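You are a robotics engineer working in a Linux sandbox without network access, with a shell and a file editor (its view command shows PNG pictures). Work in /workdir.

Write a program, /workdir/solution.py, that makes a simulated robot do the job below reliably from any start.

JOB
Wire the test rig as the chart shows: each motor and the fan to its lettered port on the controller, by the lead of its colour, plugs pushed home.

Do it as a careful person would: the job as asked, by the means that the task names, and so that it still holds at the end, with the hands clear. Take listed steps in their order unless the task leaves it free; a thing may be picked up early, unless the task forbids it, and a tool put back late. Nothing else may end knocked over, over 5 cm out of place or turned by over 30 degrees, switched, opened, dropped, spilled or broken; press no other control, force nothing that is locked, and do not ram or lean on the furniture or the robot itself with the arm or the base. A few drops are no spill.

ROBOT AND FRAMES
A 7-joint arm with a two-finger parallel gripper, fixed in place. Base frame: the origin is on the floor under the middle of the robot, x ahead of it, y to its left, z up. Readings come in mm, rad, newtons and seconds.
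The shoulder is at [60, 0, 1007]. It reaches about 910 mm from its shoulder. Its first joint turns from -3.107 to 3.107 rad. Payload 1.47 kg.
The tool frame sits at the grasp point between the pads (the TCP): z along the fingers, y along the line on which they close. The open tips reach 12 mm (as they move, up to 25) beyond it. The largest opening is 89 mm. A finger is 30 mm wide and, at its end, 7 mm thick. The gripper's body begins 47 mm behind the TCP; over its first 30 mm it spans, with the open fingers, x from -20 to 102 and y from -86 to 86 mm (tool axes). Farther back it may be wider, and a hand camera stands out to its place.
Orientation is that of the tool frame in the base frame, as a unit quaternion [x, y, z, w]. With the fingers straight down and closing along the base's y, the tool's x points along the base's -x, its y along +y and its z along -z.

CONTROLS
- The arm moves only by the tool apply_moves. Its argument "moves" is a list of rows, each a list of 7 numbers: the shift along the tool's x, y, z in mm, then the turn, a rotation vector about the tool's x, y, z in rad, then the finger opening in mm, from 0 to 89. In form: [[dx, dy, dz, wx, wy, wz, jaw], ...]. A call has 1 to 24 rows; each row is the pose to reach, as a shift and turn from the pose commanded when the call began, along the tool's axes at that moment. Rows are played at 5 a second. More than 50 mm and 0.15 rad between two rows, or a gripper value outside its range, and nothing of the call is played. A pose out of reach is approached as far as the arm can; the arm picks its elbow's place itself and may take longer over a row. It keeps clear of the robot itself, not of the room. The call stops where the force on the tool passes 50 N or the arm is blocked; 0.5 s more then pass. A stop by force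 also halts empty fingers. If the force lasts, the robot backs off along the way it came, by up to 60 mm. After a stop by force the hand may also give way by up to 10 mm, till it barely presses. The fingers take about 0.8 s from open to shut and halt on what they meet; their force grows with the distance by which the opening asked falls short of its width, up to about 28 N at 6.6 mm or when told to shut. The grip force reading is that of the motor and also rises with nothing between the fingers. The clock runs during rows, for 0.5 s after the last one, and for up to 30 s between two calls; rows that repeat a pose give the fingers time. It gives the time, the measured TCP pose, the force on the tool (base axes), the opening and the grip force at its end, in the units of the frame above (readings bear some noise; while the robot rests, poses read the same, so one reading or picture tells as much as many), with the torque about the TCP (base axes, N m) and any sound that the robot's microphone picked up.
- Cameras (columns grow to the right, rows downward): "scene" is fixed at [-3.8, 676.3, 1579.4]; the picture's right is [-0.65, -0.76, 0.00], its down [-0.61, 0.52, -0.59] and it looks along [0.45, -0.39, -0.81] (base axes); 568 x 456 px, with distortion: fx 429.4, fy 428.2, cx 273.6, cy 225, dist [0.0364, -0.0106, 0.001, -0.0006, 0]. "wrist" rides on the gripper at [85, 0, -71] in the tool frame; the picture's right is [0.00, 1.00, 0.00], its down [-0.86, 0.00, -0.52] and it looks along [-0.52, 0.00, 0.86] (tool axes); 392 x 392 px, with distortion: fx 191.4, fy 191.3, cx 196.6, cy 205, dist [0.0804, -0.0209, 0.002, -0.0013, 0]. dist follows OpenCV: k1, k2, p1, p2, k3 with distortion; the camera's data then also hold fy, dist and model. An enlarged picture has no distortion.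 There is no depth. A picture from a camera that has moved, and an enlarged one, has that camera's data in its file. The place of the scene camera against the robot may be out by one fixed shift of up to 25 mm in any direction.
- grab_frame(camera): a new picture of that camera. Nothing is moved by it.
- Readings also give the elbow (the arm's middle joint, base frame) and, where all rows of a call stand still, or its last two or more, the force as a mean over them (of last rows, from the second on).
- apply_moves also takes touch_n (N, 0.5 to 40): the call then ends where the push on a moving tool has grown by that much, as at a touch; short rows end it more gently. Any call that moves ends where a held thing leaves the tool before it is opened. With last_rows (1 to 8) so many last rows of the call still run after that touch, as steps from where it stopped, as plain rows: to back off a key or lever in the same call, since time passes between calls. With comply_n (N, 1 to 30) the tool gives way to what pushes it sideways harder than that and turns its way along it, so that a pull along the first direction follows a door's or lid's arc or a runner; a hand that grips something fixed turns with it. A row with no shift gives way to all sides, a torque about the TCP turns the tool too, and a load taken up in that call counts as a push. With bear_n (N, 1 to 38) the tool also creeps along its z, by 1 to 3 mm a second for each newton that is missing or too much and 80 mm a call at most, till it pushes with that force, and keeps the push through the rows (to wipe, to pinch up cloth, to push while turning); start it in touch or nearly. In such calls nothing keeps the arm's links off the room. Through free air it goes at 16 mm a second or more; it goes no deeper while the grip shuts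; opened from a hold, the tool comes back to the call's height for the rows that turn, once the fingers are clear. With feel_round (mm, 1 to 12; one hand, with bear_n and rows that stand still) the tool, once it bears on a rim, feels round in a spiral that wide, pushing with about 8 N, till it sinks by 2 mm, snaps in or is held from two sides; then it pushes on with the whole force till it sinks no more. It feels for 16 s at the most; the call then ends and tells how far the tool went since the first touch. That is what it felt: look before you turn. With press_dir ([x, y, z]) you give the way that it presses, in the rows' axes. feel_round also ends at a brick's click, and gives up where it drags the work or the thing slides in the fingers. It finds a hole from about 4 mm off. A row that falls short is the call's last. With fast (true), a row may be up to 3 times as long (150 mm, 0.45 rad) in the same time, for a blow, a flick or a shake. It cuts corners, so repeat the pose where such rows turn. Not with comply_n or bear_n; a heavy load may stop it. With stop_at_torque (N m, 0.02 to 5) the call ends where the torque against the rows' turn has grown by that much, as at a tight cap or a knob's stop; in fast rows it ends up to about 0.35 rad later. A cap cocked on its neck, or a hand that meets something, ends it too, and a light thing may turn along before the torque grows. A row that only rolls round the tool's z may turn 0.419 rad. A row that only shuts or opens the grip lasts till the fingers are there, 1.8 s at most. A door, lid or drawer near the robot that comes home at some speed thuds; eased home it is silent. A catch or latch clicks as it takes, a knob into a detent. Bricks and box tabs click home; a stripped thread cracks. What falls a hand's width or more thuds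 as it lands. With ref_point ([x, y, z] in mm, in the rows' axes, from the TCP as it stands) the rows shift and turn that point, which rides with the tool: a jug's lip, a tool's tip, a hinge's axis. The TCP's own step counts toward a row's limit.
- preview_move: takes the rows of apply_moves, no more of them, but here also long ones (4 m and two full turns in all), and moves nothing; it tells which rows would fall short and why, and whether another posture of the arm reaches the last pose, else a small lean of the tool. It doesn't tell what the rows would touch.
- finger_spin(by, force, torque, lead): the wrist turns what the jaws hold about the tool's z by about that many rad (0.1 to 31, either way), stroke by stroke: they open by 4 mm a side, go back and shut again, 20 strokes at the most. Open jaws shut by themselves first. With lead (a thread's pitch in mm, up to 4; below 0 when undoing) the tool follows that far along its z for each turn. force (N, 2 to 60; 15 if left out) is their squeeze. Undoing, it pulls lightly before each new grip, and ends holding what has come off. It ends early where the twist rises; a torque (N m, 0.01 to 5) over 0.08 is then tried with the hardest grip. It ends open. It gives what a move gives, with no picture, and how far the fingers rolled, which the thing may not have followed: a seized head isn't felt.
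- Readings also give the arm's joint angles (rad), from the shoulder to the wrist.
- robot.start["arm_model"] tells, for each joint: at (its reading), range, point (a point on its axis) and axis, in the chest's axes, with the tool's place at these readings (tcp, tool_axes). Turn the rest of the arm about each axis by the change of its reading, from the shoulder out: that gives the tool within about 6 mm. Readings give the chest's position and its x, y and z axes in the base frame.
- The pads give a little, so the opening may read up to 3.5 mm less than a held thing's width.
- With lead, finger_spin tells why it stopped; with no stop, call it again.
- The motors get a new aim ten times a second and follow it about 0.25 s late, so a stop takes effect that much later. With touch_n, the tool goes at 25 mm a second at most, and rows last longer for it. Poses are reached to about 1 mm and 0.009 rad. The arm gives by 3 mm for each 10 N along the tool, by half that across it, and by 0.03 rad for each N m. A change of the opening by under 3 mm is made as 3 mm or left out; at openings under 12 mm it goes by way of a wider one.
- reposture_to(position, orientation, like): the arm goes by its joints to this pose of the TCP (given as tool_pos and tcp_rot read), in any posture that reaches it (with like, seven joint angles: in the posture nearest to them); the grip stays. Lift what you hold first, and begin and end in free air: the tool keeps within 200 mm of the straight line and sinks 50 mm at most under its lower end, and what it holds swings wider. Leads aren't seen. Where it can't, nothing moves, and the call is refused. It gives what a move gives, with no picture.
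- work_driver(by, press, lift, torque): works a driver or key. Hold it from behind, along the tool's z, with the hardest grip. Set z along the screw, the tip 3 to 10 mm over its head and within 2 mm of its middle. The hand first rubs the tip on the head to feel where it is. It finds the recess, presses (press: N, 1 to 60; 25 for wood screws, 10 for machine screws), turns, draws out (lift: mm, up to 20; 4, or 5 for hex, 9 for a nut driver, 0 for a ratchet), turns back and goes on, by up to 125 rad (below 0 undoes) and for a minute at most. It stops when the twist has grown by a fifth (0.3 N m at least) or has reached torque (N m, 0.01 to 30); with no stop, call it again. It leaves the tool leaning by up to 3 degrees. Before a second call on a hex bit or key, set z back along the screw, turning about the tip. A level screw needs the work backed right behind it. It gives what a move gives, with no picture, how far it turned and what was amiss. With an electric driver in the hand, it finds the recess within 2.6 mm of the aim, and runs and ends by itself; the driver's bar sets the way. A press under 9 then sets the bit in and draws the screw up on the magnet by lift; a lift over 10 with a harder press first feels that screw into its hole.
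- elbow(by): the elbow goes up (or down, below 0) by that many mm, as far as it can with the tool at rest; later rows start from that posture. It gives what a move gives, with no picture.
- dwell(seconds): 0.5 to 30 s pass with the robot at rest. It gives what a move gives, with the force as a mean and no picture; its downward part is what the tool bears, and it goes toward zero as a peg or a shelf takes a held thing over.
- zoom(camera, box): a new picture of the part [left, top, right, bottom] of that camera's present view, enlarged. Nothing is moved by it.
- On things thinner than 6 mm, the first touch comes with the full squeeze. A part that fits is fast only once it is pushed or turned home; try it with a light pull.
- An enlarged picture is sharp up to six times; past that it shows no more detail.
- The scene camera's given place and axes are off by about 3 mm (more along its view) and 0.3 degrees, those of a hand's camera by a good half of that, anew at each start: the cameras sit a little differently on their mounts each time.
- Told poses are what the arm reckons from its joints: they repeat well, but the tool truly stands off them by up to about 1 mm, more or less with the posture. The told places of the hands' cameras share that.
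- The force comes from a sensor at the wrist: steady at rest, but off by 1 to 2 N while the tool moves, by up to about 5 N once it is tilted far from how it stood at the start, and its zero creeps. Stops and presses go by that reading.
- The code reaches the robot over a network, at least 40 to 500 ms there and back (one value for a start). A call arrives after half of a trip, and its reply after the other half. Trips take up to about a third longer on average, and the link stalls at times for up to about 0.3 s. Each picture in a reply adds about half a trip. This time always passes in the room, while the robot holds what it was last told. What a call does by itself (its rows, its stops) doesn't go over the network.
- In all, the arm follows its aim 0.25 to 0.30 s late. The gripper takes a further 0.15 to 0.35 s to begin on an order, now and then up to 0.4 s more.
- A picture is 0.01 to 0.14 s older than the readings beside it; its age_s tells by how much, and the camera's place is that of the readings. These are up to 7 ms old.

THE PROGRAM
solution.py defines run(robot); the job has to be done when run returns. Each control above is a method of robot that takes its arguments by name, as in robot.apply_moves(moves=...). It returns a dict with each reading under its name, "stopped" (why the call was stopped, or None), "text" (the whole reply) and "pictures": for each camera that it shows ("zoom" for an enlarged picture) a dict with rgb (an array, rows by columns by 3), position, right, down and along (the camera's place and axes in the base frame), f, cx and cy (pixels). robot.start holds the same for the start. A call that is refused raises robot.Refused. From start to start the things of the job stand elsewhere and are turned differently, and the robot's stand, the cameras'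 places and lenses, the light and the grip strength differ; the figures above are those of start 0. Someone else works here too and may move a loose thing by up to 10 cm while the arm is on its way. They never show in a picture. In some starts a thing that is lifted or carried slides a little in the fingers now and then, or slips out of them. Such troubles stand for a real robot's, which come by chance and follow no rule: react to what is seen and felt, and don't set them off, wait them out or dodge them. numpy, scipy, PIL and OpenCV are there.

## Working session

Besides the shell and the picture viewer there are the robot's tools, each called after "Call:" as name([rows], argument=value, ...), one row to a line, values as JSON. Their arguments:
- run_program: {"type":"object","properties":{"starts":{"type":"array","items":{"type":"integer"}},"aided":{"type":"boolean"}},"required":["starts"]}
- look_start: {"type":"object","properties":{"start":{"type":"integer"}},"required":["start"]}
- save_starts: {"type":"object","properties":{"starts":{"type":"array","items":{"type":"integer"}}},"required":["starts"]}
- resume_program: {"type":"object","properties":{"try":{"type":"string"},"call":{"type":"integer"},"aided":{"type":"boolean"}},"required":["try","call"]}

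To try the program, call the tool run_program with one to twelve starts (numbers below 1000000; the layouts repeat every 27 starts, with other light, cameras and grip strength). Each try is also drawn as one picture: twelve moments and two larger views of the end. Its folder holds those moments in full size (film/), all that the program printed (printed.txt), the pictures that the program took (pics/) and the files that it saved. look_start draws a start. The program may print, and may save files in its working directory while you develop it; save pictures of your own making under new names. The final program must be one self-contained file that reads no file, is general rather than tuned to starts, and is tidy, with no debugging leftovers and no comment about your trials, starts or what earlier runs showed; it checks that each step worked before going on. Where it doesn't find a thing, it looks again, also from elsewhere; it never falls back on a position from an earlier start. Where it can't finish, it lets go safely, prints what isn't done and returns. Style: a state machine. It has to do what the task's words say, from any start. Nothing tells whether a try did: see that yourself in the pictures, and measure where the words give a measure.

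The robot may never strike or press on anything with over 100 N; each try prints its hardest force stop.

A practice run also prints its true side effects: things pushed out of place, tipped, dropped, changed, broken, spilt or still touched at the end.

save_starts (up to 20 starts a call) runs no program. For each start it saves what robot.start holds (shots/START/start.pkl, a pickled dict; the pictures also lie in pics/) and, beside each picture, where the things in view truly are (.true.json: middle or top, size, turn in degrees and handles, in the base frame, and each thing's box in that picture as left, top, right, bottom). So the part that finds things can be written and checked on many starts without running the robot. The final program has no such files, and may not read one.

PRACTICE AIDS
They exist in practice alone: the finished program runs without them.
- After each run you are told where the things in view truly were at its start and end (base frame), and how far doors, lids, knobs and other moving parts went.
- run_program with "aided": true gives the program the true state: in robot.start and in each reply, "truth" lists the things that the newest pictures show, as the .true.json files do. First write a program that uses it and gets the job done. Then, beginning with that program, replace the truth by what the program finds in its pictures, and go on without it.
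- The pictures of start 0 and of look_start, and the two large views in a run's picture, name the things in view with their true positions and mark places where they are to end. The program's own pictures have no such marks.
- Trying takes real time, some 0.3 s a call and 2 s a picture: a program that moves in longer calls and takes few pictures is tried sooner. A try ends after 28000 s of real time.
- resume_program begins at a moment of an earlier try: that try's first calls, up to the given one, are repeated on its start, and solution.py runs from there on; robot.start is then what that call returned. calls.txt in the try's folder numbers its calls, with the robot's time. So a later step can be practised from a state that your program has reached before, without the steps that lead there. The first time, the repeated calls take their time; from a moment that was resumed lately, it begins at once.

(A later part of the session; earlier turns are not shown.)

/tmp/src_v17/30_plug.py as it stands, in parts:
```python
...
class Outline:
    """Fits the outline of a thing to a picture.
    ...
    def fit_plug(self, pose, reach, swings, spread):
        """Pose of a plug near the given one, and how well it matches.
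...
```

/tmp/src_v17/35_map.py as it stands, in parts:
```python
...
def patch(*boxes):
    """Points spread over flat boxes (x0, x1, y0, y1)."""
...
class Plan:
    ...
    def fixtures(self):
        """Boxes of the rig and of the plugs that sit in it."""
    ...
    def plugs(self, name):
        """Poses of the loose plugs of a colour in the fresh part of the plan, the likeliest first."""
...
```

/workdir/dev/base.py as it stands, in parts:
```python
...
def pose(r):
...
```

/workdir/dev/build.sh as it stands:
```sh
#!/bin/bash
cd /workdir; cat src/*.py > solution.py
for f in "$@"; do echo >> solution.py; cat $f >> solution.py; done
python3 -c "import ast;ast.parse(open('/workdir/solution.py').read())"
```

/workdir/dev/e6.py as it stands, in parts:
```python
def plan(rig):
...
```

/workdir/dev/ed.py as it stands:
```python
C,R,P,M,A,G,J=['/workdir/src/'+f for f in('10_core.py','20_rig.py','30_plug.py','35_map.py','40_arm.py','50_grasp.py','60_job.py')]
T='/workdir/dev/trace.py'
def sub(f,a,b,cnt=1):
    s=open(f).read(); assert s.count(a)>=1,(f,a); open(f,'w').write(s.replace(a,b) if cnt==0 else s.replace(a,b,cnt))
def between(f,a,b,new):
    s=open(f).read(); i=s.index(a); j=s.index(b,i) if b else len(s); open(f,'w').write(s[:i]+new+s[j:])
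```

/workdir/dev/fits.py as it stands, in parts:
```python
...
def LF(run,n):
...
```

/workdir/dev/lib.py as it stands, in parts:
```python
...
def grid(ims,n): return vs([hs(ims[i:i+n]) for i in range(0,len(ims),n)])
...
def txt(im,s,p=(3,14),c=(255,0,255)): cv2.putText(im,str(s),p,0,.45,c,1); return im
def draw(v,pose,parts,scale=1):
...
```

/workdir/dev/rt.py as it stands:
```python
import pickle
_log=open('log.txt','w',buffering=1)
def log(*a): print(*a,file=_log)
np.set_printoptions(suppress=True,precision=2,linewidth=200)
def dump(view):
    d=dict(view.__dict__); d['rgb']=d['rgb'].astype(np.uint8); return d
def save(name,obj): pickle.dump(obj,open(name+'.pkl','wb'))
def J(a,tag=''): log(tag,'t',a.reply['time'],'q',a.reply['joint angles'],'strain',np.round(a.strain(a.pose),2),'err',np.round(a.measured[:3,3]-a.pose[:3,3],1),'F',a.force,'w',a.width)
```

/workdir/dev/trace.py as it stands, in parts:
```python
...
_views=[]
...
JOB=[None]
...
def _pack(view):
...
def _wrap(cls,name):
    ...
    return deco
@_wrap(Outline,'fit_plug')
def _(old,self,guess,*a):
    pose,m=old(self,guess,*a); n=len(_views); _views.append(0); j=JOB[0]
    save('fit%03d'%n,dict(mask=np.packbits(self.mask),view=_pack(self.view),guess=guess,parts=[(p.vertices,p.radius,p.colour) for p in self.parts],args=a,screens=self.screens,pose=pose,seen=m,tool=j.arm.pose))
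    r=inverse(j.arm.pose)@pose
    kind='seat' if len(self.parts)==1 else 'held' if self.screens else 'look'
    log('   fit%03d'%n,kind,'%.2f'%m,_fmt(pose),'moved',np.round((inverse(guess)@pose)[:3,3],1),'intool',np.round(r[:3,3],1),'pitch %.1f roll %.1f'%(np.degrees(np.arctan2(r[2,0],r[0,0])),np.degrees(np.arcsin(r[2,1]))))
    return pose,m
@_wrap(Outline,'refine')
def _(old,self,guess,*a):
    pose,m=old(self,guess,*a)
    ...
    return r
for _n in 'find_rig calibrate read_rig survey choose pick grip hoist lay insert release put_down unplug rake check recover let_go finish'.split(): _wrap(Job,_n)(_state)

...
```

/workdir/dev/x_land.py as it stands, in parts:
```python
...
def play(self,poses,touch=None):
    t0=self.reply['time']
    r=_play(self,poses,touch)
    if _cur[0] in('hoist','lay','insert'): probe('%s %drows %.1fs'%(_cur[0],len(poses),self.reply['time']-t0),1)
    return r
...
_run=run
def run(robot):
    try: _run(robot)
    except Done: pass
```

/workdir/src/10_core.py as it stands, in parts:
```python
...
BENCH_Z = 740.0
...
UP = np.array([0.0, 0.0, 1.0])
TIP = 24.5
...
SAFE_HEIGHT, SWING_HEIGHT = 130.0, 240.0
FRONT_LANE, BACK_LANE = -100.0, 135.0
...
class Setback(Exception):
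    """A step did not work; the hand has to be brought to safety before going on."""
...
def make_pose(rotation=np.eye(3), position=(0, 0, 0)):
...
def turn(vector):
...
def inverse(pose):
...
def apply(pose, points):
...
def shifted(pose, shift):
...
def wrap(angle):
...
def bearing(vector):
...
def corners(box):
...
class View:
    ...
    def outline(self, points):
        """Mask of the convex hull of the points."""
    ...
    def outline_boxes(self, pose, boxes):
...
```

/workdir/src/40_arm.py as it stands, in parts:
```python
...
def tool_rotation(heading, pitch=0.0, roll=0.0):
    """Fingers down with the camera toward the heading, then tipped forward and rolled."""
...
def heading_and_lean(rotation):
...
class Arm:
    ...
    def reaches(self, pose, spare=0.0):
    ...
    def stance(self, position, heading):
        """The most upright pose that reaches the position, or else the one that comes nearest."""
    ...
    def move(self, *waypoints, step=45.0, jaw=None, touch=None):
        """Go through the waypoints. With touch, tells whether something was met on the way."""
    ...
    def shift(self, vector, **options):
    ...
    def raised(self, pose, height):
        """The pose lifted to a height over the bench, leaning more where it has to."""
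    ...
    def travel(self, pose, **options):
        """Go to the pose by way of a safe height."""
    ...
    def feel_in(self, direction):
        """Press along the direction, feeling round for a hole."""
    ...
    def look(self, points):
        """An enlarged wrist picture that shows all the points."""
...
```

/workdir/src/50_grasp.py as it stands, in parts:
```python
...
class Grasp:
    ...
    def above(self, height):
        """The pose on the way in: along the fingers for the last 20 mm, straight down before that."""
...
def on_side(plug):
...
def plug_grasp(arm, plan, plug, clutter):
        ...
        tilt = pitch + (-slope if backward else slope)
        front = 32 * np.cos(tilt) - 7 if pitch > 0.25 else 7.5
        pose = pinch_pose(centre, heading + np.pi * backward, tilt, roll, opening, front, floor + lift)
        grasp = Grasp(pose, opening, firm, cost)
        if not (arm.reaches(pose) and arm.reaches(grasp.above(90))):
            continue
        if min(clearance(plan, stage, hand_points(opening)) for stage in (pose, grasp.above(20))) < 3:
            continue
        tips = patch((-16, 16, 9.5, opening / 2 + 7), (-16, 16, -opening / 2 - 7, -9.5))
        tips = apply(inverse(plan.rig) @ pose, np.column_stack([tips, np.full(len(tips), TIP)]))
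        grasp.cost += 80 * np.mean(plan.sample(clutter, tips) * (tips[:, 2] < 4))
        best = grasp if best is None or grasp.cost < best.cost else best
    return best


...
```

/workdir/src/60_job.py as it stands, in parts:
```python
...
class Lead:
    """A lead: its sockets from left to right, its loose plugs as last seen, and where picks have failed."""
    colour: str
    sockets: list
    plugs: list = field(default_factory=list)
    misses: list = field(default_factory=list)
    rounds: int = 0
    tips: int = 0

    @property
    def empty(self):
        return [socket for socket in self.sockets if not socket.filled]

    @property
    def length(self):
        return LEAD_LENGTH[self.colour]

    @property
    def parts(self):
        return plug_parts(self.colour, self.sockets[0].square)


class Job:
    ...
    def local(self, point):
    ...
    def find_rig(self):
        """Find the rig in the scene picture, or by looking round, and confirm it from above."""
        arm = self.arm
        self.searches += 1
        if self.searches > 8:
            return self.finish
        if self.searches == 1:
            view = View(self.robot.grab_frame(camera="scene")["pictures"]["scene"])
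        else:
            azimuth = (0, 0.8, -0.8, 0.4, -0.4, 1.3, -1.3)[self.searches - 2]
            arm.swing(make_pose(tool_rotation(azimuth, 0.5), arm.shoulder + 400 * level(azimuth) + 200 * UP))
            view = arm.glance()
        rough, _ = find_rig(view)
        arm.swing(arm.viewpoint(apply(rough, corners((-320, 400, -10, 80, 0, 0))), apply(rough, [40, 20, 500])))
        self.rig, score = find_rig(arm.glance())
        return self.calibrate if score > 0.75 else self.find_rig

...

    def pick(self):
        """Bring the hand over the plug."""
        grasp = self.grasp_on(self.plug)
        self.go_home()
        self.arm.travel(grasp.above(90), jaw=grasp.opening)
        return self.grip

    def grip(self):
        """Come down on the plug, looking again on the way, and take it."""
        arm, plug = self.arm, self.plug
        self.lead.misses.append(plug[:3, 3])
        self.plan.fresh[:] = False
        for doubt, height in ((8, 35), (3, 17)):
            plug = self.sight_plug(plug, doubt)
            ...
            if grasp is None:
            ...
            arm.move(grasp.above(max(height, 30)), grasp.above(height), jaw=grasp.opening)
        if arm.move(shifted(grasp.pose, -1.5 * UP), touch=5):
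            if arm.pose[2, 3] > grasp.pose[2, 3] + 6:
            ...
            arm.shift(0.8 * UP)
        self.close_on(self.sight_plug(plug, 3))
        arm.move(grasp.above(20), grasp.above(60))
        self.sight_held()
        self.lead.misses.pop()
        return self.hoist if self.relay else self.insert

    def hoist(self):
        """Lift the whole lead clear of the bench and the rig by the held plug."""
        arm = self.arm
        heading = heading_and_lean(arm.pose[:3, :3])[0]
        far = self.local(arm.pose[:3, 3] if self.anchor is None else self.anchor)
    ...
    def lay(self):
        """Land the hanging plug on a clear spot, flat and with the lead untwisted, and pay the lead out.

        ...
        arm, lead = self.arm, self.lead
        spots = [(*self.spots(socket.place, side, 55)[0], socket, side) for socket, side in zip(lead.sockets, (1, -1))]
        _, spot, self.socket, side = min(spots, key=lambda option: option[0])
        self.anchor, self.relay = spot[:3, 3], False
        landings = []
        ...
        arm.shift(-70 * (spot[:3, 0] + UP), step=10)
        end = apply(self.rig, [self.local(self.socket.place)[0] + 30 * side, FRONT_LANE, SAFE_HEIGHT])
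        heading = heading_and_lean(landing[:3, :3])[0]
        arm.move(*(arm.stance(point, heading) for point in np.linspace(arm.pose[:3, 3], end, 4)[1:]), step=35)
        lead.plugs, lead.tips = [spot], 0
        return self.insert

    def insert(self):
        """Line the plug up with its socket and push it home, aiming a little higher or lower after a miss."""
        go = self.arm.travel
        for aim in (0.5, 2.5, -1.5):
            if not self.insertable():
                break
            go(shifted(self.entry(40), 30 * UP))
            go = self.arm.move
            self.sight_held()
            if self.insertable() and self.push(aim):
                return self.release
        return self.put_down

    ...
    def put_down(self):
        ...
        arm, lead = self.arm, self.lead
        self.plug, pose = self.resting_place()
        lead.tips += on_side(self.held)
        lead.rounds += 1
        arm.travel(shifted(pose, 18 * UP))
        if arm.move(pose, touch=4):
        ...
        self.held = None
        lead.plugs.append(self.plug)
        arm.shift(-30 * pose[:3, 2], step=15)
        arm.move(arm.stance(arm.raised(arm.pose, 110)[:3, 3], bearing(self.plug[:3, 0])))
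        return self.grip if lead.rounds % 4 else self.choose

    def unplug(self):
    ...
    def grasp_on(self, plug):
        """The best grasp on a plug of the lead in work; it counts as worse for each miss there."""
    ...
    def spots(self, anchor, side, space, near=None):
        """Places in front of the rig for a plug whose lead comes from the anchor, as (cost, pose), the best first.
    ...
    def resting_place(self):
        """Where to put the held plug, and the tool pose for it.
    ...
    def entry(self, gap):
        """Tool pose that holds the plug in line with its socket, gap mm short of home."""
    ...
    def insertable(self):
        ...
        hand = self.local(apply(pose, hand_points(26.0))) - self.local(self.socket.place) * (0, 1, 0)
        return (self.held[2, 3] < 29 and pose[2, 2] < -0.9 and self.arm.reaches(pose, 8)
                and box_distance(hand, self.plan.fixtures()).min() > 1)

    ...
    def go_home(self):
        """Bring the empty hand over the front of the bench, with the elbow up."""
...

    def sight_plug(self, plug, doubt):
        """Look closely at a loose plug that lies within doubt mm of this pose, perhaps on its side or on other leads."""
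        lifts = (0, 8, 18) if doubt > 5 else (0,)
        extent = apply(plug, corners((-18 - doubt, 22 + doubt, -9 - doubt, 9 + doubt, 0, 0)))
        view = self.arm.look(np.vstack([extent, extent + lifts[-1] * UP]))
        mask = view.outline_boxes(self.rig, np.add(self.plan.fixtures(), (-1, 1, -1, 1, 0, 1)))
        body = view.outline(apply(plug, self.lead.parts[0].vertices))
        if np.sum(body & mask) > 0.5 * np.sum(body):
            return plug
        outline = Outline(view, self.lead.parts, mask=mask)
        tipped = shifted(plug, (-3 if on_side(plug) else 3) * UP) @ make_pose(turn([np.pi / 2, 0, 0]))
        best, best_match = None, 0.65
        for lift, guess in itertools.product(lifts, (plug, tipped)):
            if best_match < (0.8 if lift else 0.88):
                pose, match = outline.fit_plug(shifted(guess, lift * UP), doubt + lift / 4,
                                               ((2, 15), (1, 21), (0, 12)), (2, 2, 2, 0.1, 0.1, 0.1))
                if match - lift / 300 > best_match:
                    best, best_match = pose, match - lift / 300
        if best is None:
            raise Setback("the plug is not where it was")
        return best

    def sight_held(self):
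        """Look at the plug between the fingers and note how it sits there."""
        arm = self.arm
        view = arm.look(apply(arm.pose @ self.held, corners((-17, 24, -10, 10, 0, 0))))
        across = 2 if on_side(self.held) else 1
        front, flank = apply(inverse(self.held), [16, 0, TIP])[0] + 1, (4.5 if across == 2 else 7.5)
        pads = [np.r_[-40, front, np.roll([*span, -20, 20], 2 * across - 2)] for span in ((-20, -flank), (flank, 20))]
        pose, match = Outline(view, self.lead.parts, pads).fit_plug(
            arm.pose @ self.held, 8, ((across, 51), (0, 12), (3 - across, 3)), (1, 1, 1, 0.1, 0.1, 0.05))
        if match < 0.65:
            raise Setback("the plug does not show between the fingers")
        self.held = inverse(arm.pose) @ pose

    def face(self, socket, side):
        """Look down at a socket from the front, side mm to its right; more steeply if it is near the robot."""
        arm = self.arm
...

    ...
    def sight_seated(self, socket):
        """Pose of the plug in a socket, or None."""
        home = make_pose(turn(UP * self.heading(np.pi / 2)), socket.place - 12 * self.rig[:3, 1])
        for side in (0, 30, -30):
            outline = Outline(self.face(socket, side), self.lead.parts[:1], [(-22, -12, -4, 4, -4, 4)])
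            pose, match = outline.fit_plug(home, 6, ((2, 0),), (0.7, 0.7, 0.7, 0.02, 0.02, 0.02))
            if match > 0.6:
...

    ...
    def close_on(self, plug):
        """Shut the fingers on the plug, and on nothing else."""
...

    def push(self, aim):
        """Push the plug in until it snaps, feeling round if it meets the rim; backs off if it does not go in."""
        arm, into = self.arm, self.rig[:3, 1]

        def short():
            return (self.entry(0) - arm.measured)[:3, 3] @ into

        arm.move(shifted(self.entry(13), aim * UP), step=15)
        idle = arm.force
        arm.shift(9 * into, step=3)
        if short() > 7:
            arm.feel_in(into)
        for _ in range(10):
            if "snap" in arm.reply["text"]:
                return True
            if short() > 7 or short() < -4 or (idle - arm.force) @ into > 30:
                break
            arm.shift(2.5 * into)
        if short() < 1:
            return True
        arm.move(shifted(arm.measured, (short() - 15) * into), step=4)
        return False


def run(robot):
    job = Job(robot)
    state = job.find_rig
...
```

View /workdir/v/a.png

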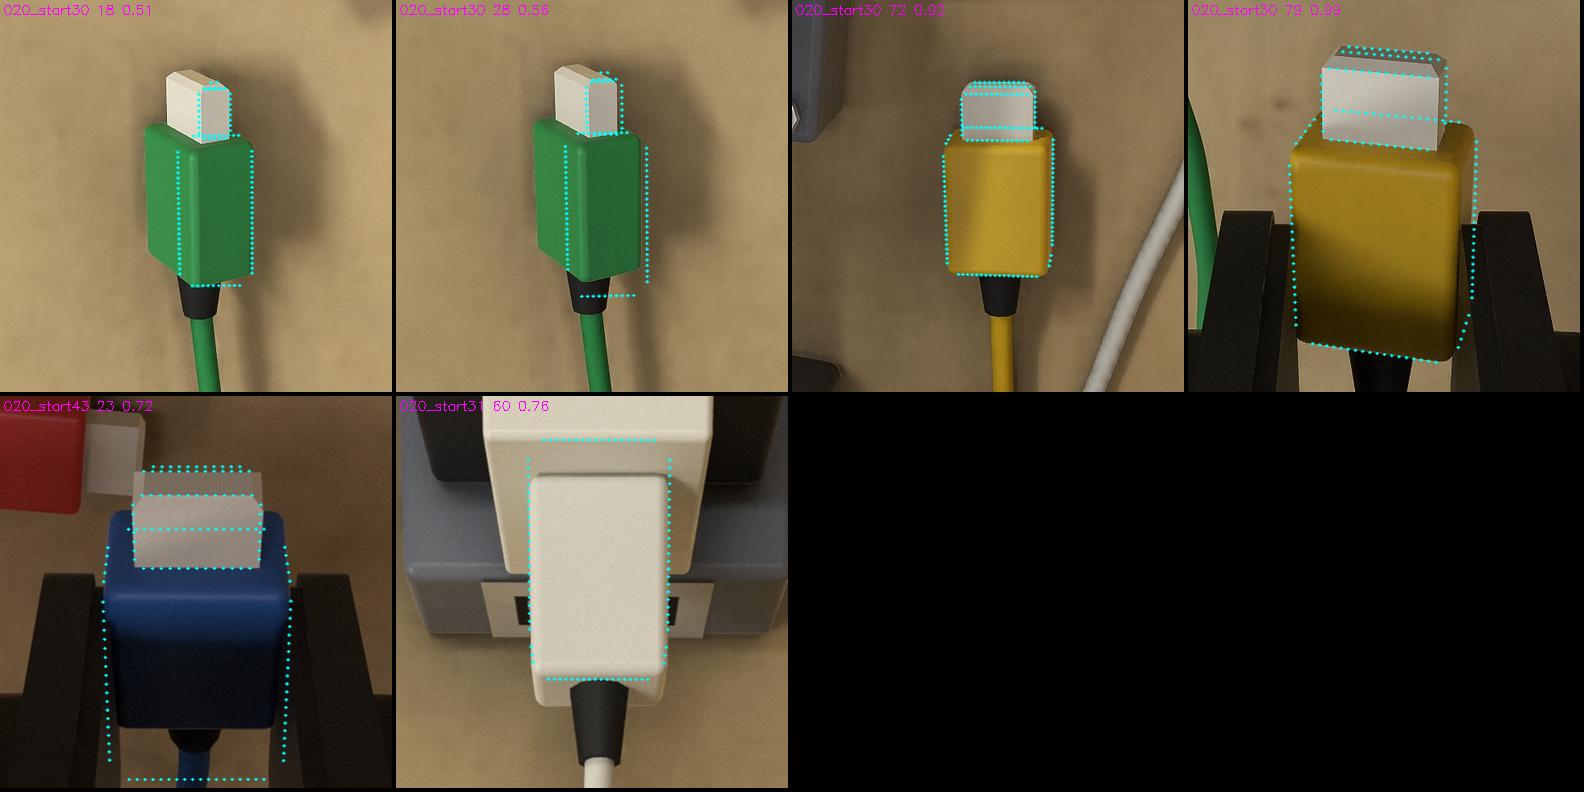

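```bash
cd /workdir; python3 - <<'E'
exec(open('dev/ed.py').read())
between(J,"    def push(self, aim):","def run(robot)",'''    def push(self, aim):
        """Push the plug in until it snaps, giving way sideways and feeling round once if it meets the rim.

        Backs off and tells so if it does not go in."""
        arm, axes, into = self.arm, self.rig[:3, :3], self.rig[:3, 1]
        arm.move(shifted(self.entry(13), aim * UP), step=15)
        idle, felt = arm.force, False
        arm.shift(9 * into, step=3)
        for attempt in range(16):
            if "snap" in arm.reply["text"]:
                return True
            short = (self.entry(0) - arm.measured)[:3, 3] @ into
            load = (arm.force - idle) @ axes
            blocked = short > 7.6 or (short > 5.8 and load[1] < -12)
            if (blocked and felt) or load[1] < -21 or short < -3 or attempt == 15:
                break
            if blocked:
                arm.feel_in(into)
                felt = True
            else:
                arm.shift(2.5 * into + axes @ np.clip(load * (0.2, 0, 0.2), -1, 1))
        arm.move(shifted(arm.measured, (short - 15) * into), step=4)
        return False


''')
between(J,"        spots = [(*self.spots(socket.place","        self.anchor, self.relay = spot",'''        spots = [(cost + 2 * sum(np.linalg.norm(spot[:3, 3] - old) < 60 for old in lead.landings), spot, socket, side)
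                 for socket, side in zip(lead.sockets, (1, -1)) for cost, spot in self.spots(socket.place, side, 55)]
        _, spot, self.socket, side = min(spots, key=lambda option: option[0])
        lead.landings.append(spot[:3, 3])
''')
between(J,"        end = apply(self.rig, [self.local(self.socket.place)[0] + 30","    def insert(self)",'''        lead.plugs, lead.tips = [spot], 0
        return self.pay_out

    def pay_out(self):
        """Lay the lead along the front of the rig, its tail turned so that the slack falls away from the devices."""
        arm, side = self.arm, 1 if self.socket is self.lead.sockets[0] else -1
        end = apply(self.rig, [self.local(self.socket.place)[0] - 20 * side, FRONT_LANE - 20, SAFE_HEIGHT])
        heading = heading_and_lean(arm.pose[:3, :3])[0]
        turned = wrap(self.heading(np.pi / 2 + 0.6 * side) - bearing(tool_rotation(heading) @ self.held[:3, 0]))
        points = np.linspace(arm.pose[:3, 3], end, 5)[1:] + np.outer((20, 30, 20, 0), UP)
        arm.move(*map(arm.stance, points, heading + turned * np.array([0.5, 0.8, 1, 1])), step=25)
        return self.insert

''')
sub(J,"and with the lead untwisted, and pay the lead out.","and with the lead untwisted.")
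sub(J,"""    misses: list = field(default_factory=list)
""","""    misses: list = field(default_factory=list)
    landings: list = field(default_factory=list)
""")
sub(J,"its loose plugs as last seen, and where picks have failed.","its loose plugs as last seen, and where picks and landings were tried.")
# merge pick and grip again
between(J,"    def pick(self):","        for doubt, height in",'''    def pick(self):
        """Come down on the plug, looking again on the way, and take it."""
        arm, plug = self.arm, self.plug
        grasp = self.grasp_on(plug)
        self.lead.misses.append(plug[:3, 3])
        self.go_home()
        arm.travel(grasp.above(90), jaw=grasp.opening)
        self.plan.fresh[:] = False
''')
between(J,"        if arm.move(shifted(grasp.pose, -1.5 * UP), touch=5):","        self.close_on(self.sight_plug",'''        if arm.move(grasp.above(3), touch=5) or arm.move(shifted(grasp.pose, -grasp.sink * UP), step=1, touch=4):
            if arm.pose[2, 3] > grasp.pose[2, 3] + 6:
                raise Setback("the fingers met something")
            arm.shift(0.6 * UP)
''')
sub(J,"""        self.lead.misses.pop()
        return self.hoist if self.relay else self.insert
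""","""        self.lead.misses.pop()
        if self.relay:
            return self.hoist
        return self.unhook if len(self.lead.empty) == 1 and self.local(plug[:3, 3])[1] > -40 else self.insert

    def unhook(self):
        """Carry the plug high and to the front, in case its lead lies over a device."""
        arm = self.arm
        place = apply(self.rig, [self.local(self.socket.place)[0], FRONT_LANE - 20, 220])
        arm.travel(arm.stance(place, heading_and_lean(arm.pose[:3, :3])[0]))
        return self.insert
""")
sub(J,"""        self.plug, pose = self.resting_place()
        lead.tips += on_side(self.held)
        lead.rounds += 1
""","""        spot, pose = self.resting_place()
        lead.tips += on_side(self.held)
""")
sub(J,"lead.plugs.append(self.plug)","lead.plugs.append(spot)")
sub(J,"""        arm.move(arm.stance(arm.raised(arm.pose, 110)[:3, 3], bearing(self.plug[:3, 0])))
        return self.grip if lead.rounds % 4 else self.choose
""","""        arm.move(arm.stance(arm.raised(arm.pose, SAFE_HEIGHT)[:3, 3], heading_and_lean(pose[:3, :3])[0]))
        return self.choose
""")
sub(J,"shifted(grasp.pose, -grasp.sink * UP)","shifted(grasp.pose, -(4 if grasp.firm else 2) * UP)")
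sub(J,"return (self.held[2, 3] < 29 and pose[2, 2] < -0.9 and self.arm.reaches(pose, 8)","return (self.held[2, 3] < 27 and abs(self.held[2, 1]) < 0.22 and pose[2, 2] < -0.9 and self.arm.reaches(pose, 8)")
sub(J,"socket.place - 12 * self.rig[:3, 1])\n        for side in (0, 30, -30)","socket.place - 14.5 * self.rig[:3, 1])\n        for side in (0, 30, -30)")
sub(J,"outline.fit_plug(home, 6, ((2, 0),), (0.7, 0.7, 0.7, 0.02, 0.02, 0.02))","outline.fit_plug(guess, 4, ((2, 6),), (1.0, 0.7, 0.7, 0.02, 0.02, 0.03))")
sub(J,"        home = make_pose(turn(UP * self.heading(np.pi / 2)), socket.place - 14.5","        guess = make_pose(turn(UP * self.heading(np.pi / 2)), socket.place - 14.5")
sub(G,"tips = patch((-16, 16, 9.5, opening / 2 + 7), (-16, 16, -opening / 2 - 7, -9.5))","tips = patch((-18, 18, 9.5, opening / 2 + 10), (-18, 18, -opening / 2 - 10, -9.5))")
sub(G,"(tips[:, 2] < 4))","(tips[:, 2] < 6))")
sub(T,"pick grip hoist lay","pick unhook hoist lay pay_out")
E
sed -i "s/'GRIP',/'PAY_OUT',/" dev/brief.sh; sed -i "s/'hoist','lay','insert'/'hoist','lay','pay_out','insert'/" dev/x_land.py
cat dev/fits.py; cat dev/lib.py | head -30
```

```text
exec(open('/workdir/dev/lib.py').read())
def LF(run,n):
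    d=L(f'/workdir/runs/{run}/fit{int(n):03d}.pkl'); v=d['view']; v['rgb']=cv2.imdecode(v['rgb'],1); v['hidden']=np.zeros(v['shape'],bool); d['view']=LD(v)
    d['parts']=[Part(*p) for p in d['parts']]; return d
if __name__=='__main__' and len(sys.argv)>1:
    ims=[]
    for a in sys.argv[1:]:
        run,ns=a.split(':')
        for n in ns.split(','):
            d=LF(run,n); ims.append(txt(draw(d['view'],d['pose'],d['parts']),'%s %s %s'%(run,n,np.round(d['seen'],2))))
    cv2.imwrite('/workdir/v/a.png',grid(ims,4))
import glob,sys,pickle,json,time,os
for _f in sorted(glob.glob('/workdir/src/*.py')): exec(compile(open(_f).read(),_f,'exec'))
sys.path.insert(0,'/workdir/dev')
def hs(ims):
    h=max(i.shape[0] for i in ims); return np.hstack([np.pad(i,((0,h-i.shape[0]),(0,4),(0,0))) for i in ims])
def vs(ims):
    w=max(i.shape[1] for i in ims); return np.vstack([np.pad(i,((0,4),(0,w-i.shape[1]),(0,0))) for i in ims])
def grid(ims,n): return vs([hs(ims[i:i+n]) for i in range(0,len(ims),n)])
def bgr(rgb): return np.ascontiguousarray(np.clip(rgb,0,255).astype(np.uint8)[...,::-1])
def LV(p):
    c=json.load(open(p[:-4]+'.json')); c['rgb']=cv2.imread(p)[...,::-1].copy(); return View(c)
def L(p): return pickle.load(open(p,'rb'))
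def LD(d):
    v=View.__new__(View); v.__dict__.update(d); v.rgb=v.rgb.astype(np.float32); return v
def txt(im,s,p=(3,14),c=(255,0,255)): cv2.putText(im,str(s),p,0,.45,c,1); return im
def draw(v,pose,parts,scale=1):
    im=cv2.resize(bgr(v.rgb),None,fx=scale,fy=scale,interpolation=cv2.INTER_CUBIC)
    for p in parts:
        pts=p.contour(apply(inverse(pose),v.origin))[:,:3]
        for q in (v.project(apply(pose,pts))+.5)*scale-.5: cv2.circle(im,tuple(np.round(q*16).astype(int).tolist()),16,(255,255,0),-1,cv2.LINE_AA,4)
    return im
np.set_printoptions(suppress=True,precision=2,linewidth=200)  File "<stdin>", line 70
    ""","""        self.lead.misses.pop()
        ^^^^^^^^^^^^^^^^^^^^^^^^^^^^^^^^^
SyntaxError: invalid syntax. Perhaps you forgot a comma?
```

```bash
cd /workdir; cat > /tmp/e.py <<'E'
exec(open('dev/ed.py').read())
between(J,"    def push(self, aim):","def run(robot)",'''    def push(self, aim):
        """Push the plug in until it snaps, giving way sideways and feeling round once if it meets the rim.

        Backs off and tells so if it does not go in."""
        arm, axes, into = self.arm, self.rig[:3, :3], self.rig[:3, 1]
        arm.move(shifted(self.entry(13), aim * UP), step=15)
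        idle, felt = arm.force, False
        arm.shift(9 * into, step=3)
        for steps_left in reversed(range(16)):
            if "snap" in arm.reply["text"]:
                return True
            short = (self.entry(0) - arm.measured)[:3, 3] @ into
            load = (arm.force - idle) @ axes
            blocked = short > 7.6 or (short > 5.8 and load[1] < -12)
            if (blocked and felt) or load[1] < -21 or short < -3 or not steps_left:
                break
            if blocked:
                arm.feel_in(into)
                felt = True
            else:
                arm.shift(2.5 * into + axes @ np.clip(load * (0.2, 0, 0.2), -1, 1))
        arm.move(shifted(arm.measured, (short - 15) * into), step=4)
        return False


''')
between(J,"        spots = [(*self.spots(socket.place","        self.anchor, self.relay = spot",'''        spots = [(cost + 2 * sum(np.linalg.norm(spot[:3, 3] - old) < 60 for old in lead.landings), spot, socket, side)
                 for socket, side in zip(lead.sockets, (1, -1)) for cost, spot in self.spots(socket.place, side, 55)]
        _, spot, self.socket, side = min(spots, key=lambda option: option[0])
        lead.landings.append(spot[:3, 3])
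''')
between(J,"        end = apply(self.rig, [self.local(self.socket.place)[0] + 30","    def insert(self)",'''        lead.plugs, lead.tips = [spot], 0
        return self.pay_out

    def pay_out(self):
        """Lay the lead along the front of the rig, its tail turned so that the slack falls away from the devices."""
        arm, side = self.arm, 1 if self.socket is self.lead.sockets[0] else -1
        end = apply(self.rig, [self.local(self.socket.place)[0] - 20 * side, FRONT_LANE - 20, SAFE_HEIGHT])
        heading = heading_and_lean(arm.pose[:3, :3])[0]
        turned = wrap(self.heading(np.pi / 2 + 0.6 * side) - bearing(tool_rotation(heading) @ self.held[:3, 0]))
        points = np.linspace(arm.pose[:3, 3], end, 5)[1:] + np.outer((20, 30, 20, 0), UP)
        arm.move(*map(arm.stance, points, heading + turned * np.array([0.5, 0.8, 1, 1])), step=25)
        return self.insert

''')
sub(J,"and with the lead untwisted, and pay the lead out.","and with the lead untwisted.")
sub(J,"""    misses: list = field(default_factory=list)
""","""    misses: list = field(default_factory=list)
    landings: list = field(default_factory=list)
""")
sub(J,"its loose plugs as last seen, and where picks have failed.","its loose plugs as last seen, and where picks and landings were tried.")
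between(J,"    def pick(self):","        for doubt, height in",'''    def pick(self):
        """Come down on the plug, looking again on the way, and take it."""
        arm, plug = self.arm, self.plug
        grasp = self.grasp_on(plug)
        self.lead.misses.append(plug[:3, 3])
        self.go_home()
        arm.travel(grasp.above(90), jaw=grasp.opening)
        self.plan.fresh[:] = False
''')
between(J,"        if arm.move(shifted(grasp.pose, -1.5 * UP), touch=5):","        self.close_on(self.sight_plug",'''        depth = 4 if grasp.firm and plug[2, 3] < BENCH_Z + 8 else 1.5
        if arm.move(grasp.above(3), touch=5) or arm.move(shifted(grasp.pose, -depth * UP), step=1, touch=4):
            if arm.pose[2, 3] > grasp.pose[2, 3] + 6:
                raise Setback("the fingers met something")
            arm.shift(0.6 * UP)
''')
sub(J,'''        self.lead.misses.pop()
        return self.hoist if self.relay else self.insert
''','''        self.lead.misses.pop()
        if self.relay:
            return self.hoist
        return self.unhook if len(self.lead.empty) == 1 and self.local(plug[:3, 3])[1] > -40 else self.insert

    def unhook(self):
        """Carry the plug high and to the front, in case its lead lies over a device."""
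        arm = self.arm
        place = apply(self.rig, [self.local(self.socket.place)[0], FRONT_LANE - 20, 220])
        arm.travel(arm.stance(place, heading_and_lean(arm.pose[:3, :3])[0]))
        return self.insert
''')
sub(J,"""        self.plug, pose = self.resting_place()
        lead.tips += on_side(self.held)
        lead.rounds += 1
""","""        spot, pose = self.resting_place()
        lead.tips += on_side(self.held)
""")
sub(J,"lead.plugs.append(self.plug)","lead.plugs.append(spot)")
sub(J,"""        arm.move(arm.stance(arm.raised(arm.pose, 110)[:3, 3], bearing(self.plug[:3, 0])))
        return self.grip if lead.rounds % 4 else self.choose
""","""        arm.move(arm.stance(arm.raised(arm.pose, SAFE_HEIGHT)[:3, 3], heading_and_lean(pose[:3, :3])[0]))
        return self.choose
""")
sub(J,"return (self.held[2, 3] < 29 and pose[2, 2] < -0.9 and self.arm.reaches(pose, 8)","return (self.held[2, 3] < 27 and abs(self.held[2, 1]) < 0.22 and pose[2, 2] < -0.9 and self.arm.reaches(pose, 8)")
sub(J,"        home = make_pose(turn(UP * self.heading(np.pi / 2)), socket.place - 12 *","        guess = make_pose(turn(UP * self.heading(np.pi / 2)), socket.place - 14.5 *")
sub(J,"outline.fit_plug(home, 6, ((2, 0),), (0.7, 0.7, 0.7, 0.02, 0.02, 0.02))","outline.fit_plug(guess, 4, ((2, 6),), (1.0, 0.7, 0.7, 0.02, 0.02, 0.03))")
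sub(G,"tips = patch((-16, 16, 9.5, opening / 2 + 7), (-16, 16, -opening / 2 - 7, -9.5))","tips = patch((-18, 18, 9.5, opening / 2 + 10), (-18, 18, -opening / 2 - 10, -9.5))")
sub(G,"(tips[:, 2] < 4))","(tips[:, 2] < 6))")
sub(T,"pick grip hoist lay","pick unhook hoist lay pay_out")
E
python3 /tmp/e.py
cat > dev/t_seat.py <<'E'
import sys; sys.argv=sys.argv[:1]+sys.argv[1:]; _a=sys.argv[1:]; sys.argv=sys.argv[:1]
exec(open('/workdir/dev/fits.py').read())
from multiprocessing import Pool
def one(f):
    run,n=f.split('/')[-2],f[-7:-4]; d=LF(run,n)
    if len(d['parts'])!=1: return None
    g=d['guess']; back=12 if d['args'][0]==6 else 14.5
    home=g@make_pose(position=(back-12,0,0))
    o=Outline(d['view'],d['parts'],d['screens'])
    p,m=o.fit_plug(home@make_pose(position=(-2.5,0,0)),4,((2,6),),(1.0,0.7,0.7,0.02,0.02,0.03))
    return run,n,d['seen'],(inverse(home)@d['pose'])[:3,3],m,(inverse(home)@p)[:3,3]
with Pool(8) as P_: R_=[r for r in P_.map(one,sorted(glob.glob('/workdir/runs/%s_*/fit*.pkl'%_a[0]))) if r]
G_=[r for r in R_ if r[4]>.6]
print(len(R_),len(G_),'old',np.percentile([r[3][0] for r in G_],[0,5,50,95,100]),'new',np.percentile([r[5][0] for r in G_],[0,5,50,95,100]))
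for r in R_:
    if r[4]<.8 and r[2]>.4 or abs(r[5][0])>1 and r[4]>.6 or r[2]<.6<r[4]: print(r[0],r[1],'%.2f'%r[2],r[3],'%.2f'%r[4],r[5])
E
nproc; python3 dev/t_seat.py 020
```

```text
2
189 180 old [-0.41 -0.03  0.44  4.7   4.93] new [-0.79 -0.4   0.01  0.46  1.09]
020_start28 005 0.87 [ 0.49 -0.32 -0.35] 0.74 [ 0.02 -0.32  0.51]
020_start28 109 0.87 [ 0.68 -0.55 -0.24] 0.74 [ 0.23 -0.55  0.54]
020_start30 005 1.00 [ 0.32 -0.26 -0.41] 0.76 [-0.17 -0.26  0.44]
020_start30 032 0.87 [ 0.78 -0.28 -0.22] 0.76 [ 0.31 -0.28  0.63]
020_start30 068 0.84 [ 0.49  0.05 -0.3 ] 0.79 [0.05 0.07 0.51]
020_start30 113 0.82 [ 0.38 -0.2  -0.35] 0.76 [-0.08 -0.2   0.49]
020_start31 005 0.85 [ 0.54  0.22 -0.36] 0.76 [0.05 0.23 0.53]
020_start31 063 0.79 [ 0.34 -0.13 -0.44] 0.73 [-0.2  -0.14  0.48]
020_start32 017 0.88 [ 0.34  0.3  -0.15] 0.79 [-0.07  0.3   0.57]
020_start32 076 0.95 [0.89 0.12 0.02] 0.76 [0.44 0.1  0.83]
020_start35 012 1.00 [ 1.37 -0.11  0.73] 1.00 [ 1.09 -0.1   1.31]
020_start36 016 0.85 [ 0.22  0.25 -0.38] 0.74 [-0.25  0.25  0.46]
020_start36 074 0.92 [ 0.51  0.22 -0.24] 0.76 [0.05 0.21 0.59]
```

```bash
cd /workdir; cat > dev/t_held.py <<'E'
import sys; _a=sys.argv[1:]; sys.argv=sys.argv[:1]
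exec(open('/workdir/dev/fits.py').read())
import re
ims=[]
for f in sorted(sum((glob.glob('/workdir/runs/%s_*/log.txt'%a) for a in _a),[])):
  for m in re.finditer(r'fit(\d+) held (\S+)',open(f).read()):
    if float(m[2])>=.82: continue
    run=f.split('/')[-2]; d=LF(run,m[1]); o=Outline(d['view'],d['parts'],d['screens']); across=d['args'][1][0][0]; res=[]
    t=time.time()
    for deg in (0,-12,12,-24,24,-38,38):
        g=d['guess']@make_pose(turn(np.radians(deg)*np.eye(3)[across]))
        res.append(o.fit_plug(g,8,((across,6),(0,12),(3-across,3)),(2,1,2,.1,.1,.05)))
    p,mm=max(res,key=lambda r:r[1]); r=inverse(d['tool'])@p; r0=inverse(d['tool'])@d['pose']
    pit=lambda r:np.degrees(np.arctan2(r[2,0],r[0,0]))
    print(run,m[1],m[2],r0[:3,3],'%.0f'%pit(r0),'->','%.2f'%mm,r[:3,3],'%.0f'%pit(r),np.round([r[1] for r in res],2),'%.1fs'%(time.time()-t))
    ims.append(txt(draw(d['view'],p,d['parts']),'%s %s %.2f'%(run,m[1],mm)))
cv2.imwrite('/workdir/v/a.png',cv2.resize(grid(ims[:12],4),None,fx=.8,fy=.8))
E
python3 dev/t_held.py 020 017
```

```text
017_start10 056 0.77 [ 7.91 -0.28 22.28] 1 -> 0.80 [ 7.63 -0.38 22.63] 2 [0.8  0.7  0.8  0.74 0.55 0.59 0.59] 0.7s
017_start16 067 0.54 [ 4.78  1.26 19.4 ] -19 -> 0.53 [ 4.57  0.77 19.11] -18 [0.45 0.53 0.36 0.52 0.17 0.43 0.47] 0.6s
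017_start16 096 0.78 [ 8.95  0.77 20.43] 6 -> 0.78 [ 8.9   0.76 20.47] 6 [0.78 0.78 0.78 0.46 0.35 0.67 0.39] 0.6s
017_start16 097 0.78 [ 8.31  0.73 19.85] 3 -> 0.78 [ 8.32  0.73 19.83] 3 [0.78 0.78 0.72 0.38 0.68 0.68 0.25] 0.6s
017_start16 114 0.81 [ 8.71  0.81 19.59] -2 -> 0.83 [ 8.53  0.7  19.79] -2 [0.81 0.81 0.83 0.77 0.48 0.67 0.43] 0.6s
017_start16 126 0.81 [ 8.65  0.82 20.75] 6 -> 0.91 [ 8.34  0.81 21.1 ] 6 [0.85 0.76 0.91 0.42 0.67 0.41 0.68] 0.6s
017_start25 059 0.79 [ 7.28 -0.39 20.3 ] 1 -> 0.91 [ 6.17 -0.43 21.37] 2 [0.87 0.88 0.91 0.73 0.64 0.5  0.65] 0.6s
020_start28 093 0.75 [ 7.37 -0.   16.23] 123 -> 0.82 [ 5.94  0.23 15.25] 143 [0.76 0.71 0.75 0.82 0.49 0.76 0.41] 0.5s
020_start30 104 0.71 [ 8.99  0.76 22.69] -10 -> 0.81 [ 7.93  0.59 23.86] -9 [0.31 0.81 0.31 0.66 0.38 0.62 0.15] 0.6s
020_start32 037 0.80 [ 8.57  0.25 22.84] 4 -> 0.77 [ 8.91  0.22 22.46] 3 [0.51 0.77 0.48 0.74 0.64 0.53 0.75] 0.6s
020_start35 028 0.81 [ 8.4   0.05 21.24] 3 -> 0.82 [ 8.15  0.05 21.51] 3 [0.82 0.65 0.7  0.49 0.48 0.52 0.34] 0.6s
020_start35 062 0.81 [ 8.52 -0.28 24.69] 12 -> 0.87 [ 8.1   0.13 25.17] 13 [0.84 0.66 0.87 0.65 0.62 0.53 0.74] 0.6s
020_start43 023 0.72 [ 7.44  0.47 20.11] 5 -> 0.89 [ 9.07  0.4  23.41] -14 [0.72 0.89 0.72 0.89 0.61 0.5  0.5 ] 0.7s
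020_start43 053 0.75 [ 8.45  0.42 20.89] 3 -> 0.81 [ 8.13  0.38 21.23] 3 [0.81 0.74 0.66 0.55 0.59 0.46 0.56] 0.7s
```

View /workdir/v/a.png

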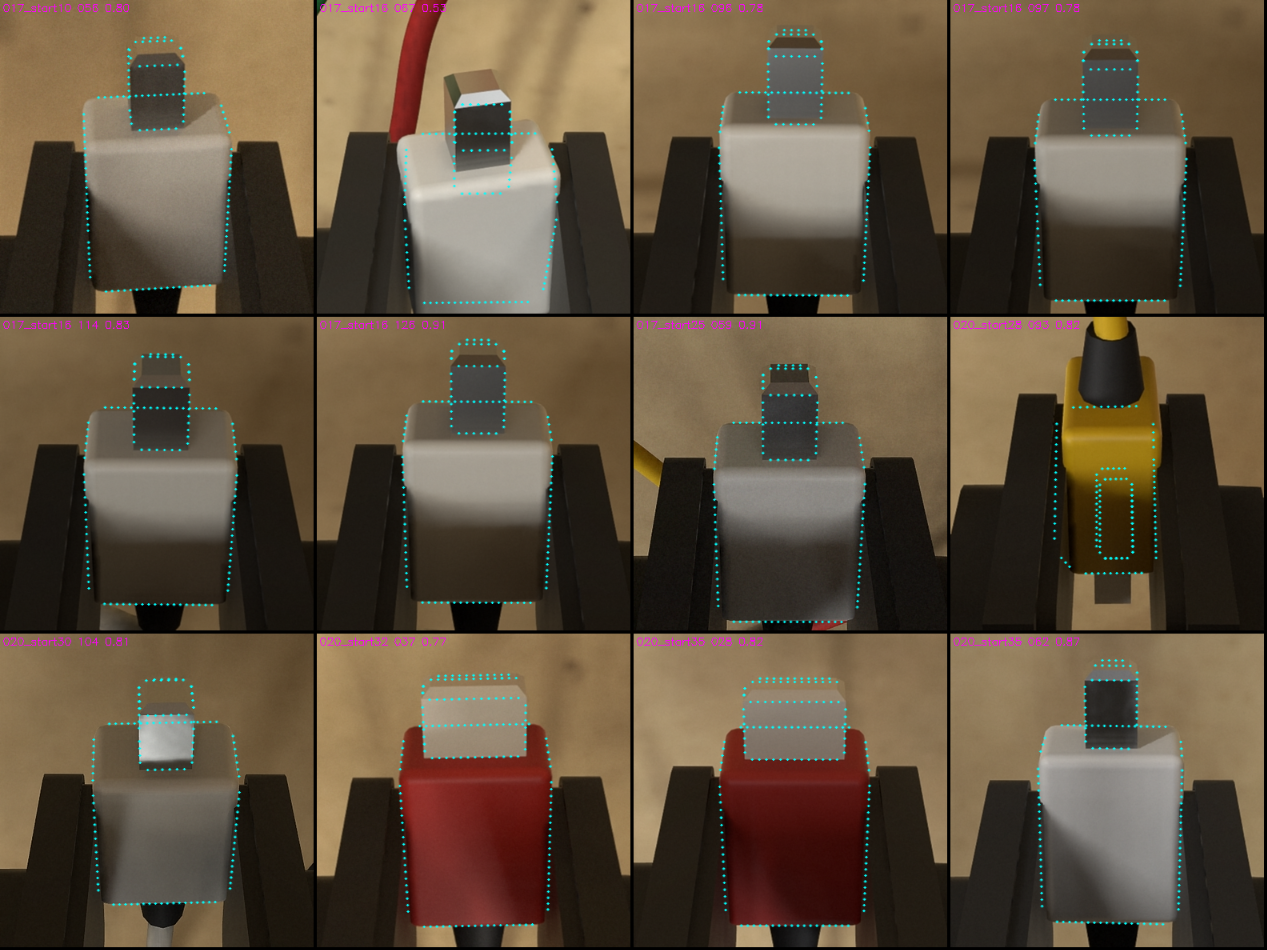

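```bash
cd /workdir; cat > /tmp/e.py <<'E'
exec(open('dev/ed.py').read())
s=open(P).read()
s=s.rstrip('\n')+'''

    def find_plug(self, guesses, reach, swings, spread):
        """The best fit that any of the guesses leads to, or None; each is a pose and its handicap."""
        best, best_match = None, 0.63
        for guess, handicap in guesses:
            if best_match + handicap < 0.88:
                pose, match = self.fit_plug(guess, reach, swings, spread)
                if match - handicap > best_match:
                    best, best_match = pose, match - handicap
        return best
'''
open(P,'w').write(s)
between(J,"    def sight_plug(self","    def face(self",'''    def sight_plug(self, plug, doubt):
        """Look closely at a loose plug within doubt mm of this pose; it may lie on its side or on other leads."""
        lifts = (0, 8, 18) if doubt > 5 else (0,)
        extent = apply(plug, corners((-18 - doubt, 22 + doubt, -9 - doubt, 9 + doubt, 0, 0)))
        view = self.arm.look(np.vstack([extent, extent + lifts[-1] * UP]))
        mask = view.outline_boxes(self.rig, np.add(self.plan.fixtures(), (-1, 1, -1, 1, 0, 1)))
        body = view.outline(apply(plug, self.lead.parts[0].vertices))
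        if np.sum(body & mask) > 0.5 * np.sum(body):
            return plug
        tipped = shifted(plug, (-3 if on_side(plug) else 3) * UP) @ make_pose(turn([np.pi / 2, 0, 0]))
        guesses = [(shifted(guess, lift * UP), lift / 200) for lift in lifts for guess in (plug, tipped)]
        pose = Outline(view, self.lead.parts, mask=mask).find_plug(
            guesses, doubt, ((2, 15), (1, 21), (0, 12)), (2, 2, 2, 0.1, 0.1, 0.1))
        if pose is None:
            raise Setback("the plug is not where it was")
        return pose

    def sight_held(self):
        """Look at the plug between the fingers and note how it sits there; it may have slid or pivoted."""
        arm = self.arm
        view = arm.look(apply(arm.pose @ self.held, corners((-17, 24, -10, 10, 0, 0))))
        across = 2 if on_side(self.held) else 1
        front, flank = apply(inverse(self.held), [16, 0, TIP])[0] + 1, (4.5 if across == 2 else 7.5)
        pads = [np.r_[-40, front, np.roll([*span, -20, 20], 2 * across - 2)] for span in ((-20, -flank), (flank, 20))]
        pivots = np.radians((0, -12, 12, -24, 24, -38, 38, -52, 52) if self.held[0, 0] > 0 else (0,))
        guesses = [(arm.pose @ self.held @ make_pose(turn(pivot * np.eye(3)[across])), 0.05 * bool(pivot) + abs(pivot) / 12)
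                   for pivot in pivots]
        pose = Outline(view, self.lead.parts, pads).find_plug(
            guesses, 8, ((across, 6), (0, 12), (3 - across, 3)), (1, 1, 1, 0.1, 0.1, 0.05))
        if pose is None:
            raise Setback("the plug does not show between the fingers")
        self.held = inverse(arm.pose) @ pose

''')
between(J,"            pose, match = outline.fit_plug(guess, 4,","        return None",'''            pose = outline.find_plug([(guess, 0)], 4, ((2, 6),), (1, 0.7, 0.7, 0.02, 0.02, 0.03))
            if pose is not None:
                return pose
''')
between(T,"@_wrap(Outline,'fit_plug')","    r=inverse(j.arm.pose)@pose",'''_ms=[]
@_wrap(Outline,'fit_plug')
def _(old,self,*a):
    r=old(self,*a); _ms.append(r); return r
@_wrap(Outline,'find_plug')
def _(old,self,guesses,*a):
    _ms.clear(); res=old(self,guesses,*a); guess=guesses[0][0]
    pose,m=max(_ms,key=lambda r:r[1]+(r[0] is res)); n=len(_views); _views.append(0); j=JOB[0]
    save('fit%03d'%n,dict(mask=np.packbits(self.mask),view=_pack(self.view),guess=guess,parts=[(p.vertices,p.radius,p.colour) for p in self.parts],args=a,screens=self.screens,pose=pose,seen=m,tool=j.arm.pose))
''')
sub(T,"np.degrees(np.arcsin(r[2,1]))))\n    return pose,m","np.degrees(np.arcsin(r[2,1]))))\n    return res")
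E
python3 /tmp/e.py; cat > dev/t_held.py <<'E'
import sys; _a=sys.argv[1:]; sys.argv=sys.argv[:1]
exec(open('/workdir/dev/fits.py').read())
import re
n=0
for f in sorted(sum((glob.glob('/workdir/runs/%s_*/log.txt'%a) for a in _a),[])):
  for m in re.finditer(r'fit(\d+) held (\S+)',open(f).read()):
    run=f.split('/')[-2]; d=LF(run,m[1]); o=Outline(d['view'],d['parts'],d['screens']); across=d['args'][1][0][0]; n+=1
    gs=[(d['guess']@make_pose(turn(p*np.eye(3)[across])),.05*bool(p)+abs(p)/12) for p in np.radians((0,-12,12,-24,24,-38,38,-52,52))]
    p=o.find_plug(gs,8,((across,6),(0,12),(3-across,3)),(1,1,1,.1,.1,.05))
    r0=inverse(d['tool'])@d['pose']; pit=lambda r:np.degrees(np.arctan2(r[2,0],r[0,0]))
    if p is None: print(run,m[1],m[2],'NONE'); continue
    r=inverse(d['tool'])@p
    if np.linalg.norm(apply(r,[21,0,0])-apply(r0,[21,0,0]))>.5: print(run,m[1],m[2],r0[:3,3],'%.0f'%pit(r0),'->',r[:3,3],'%.0f'%pit(r))
print(n)
E
python3 dev/t_held.py 020; dev/build.sh dev/rt.py dev/trace.py
```

```text
020_start28 093 0.75 [ 7.37 -0.   16.23] 123 -> [ 9.3  -0.   18.07] -177
020_start43 023 0.72 [ 7.44  0.47 20.11] 5 -> [ 9.53  0.35 22.88] -15
196
```

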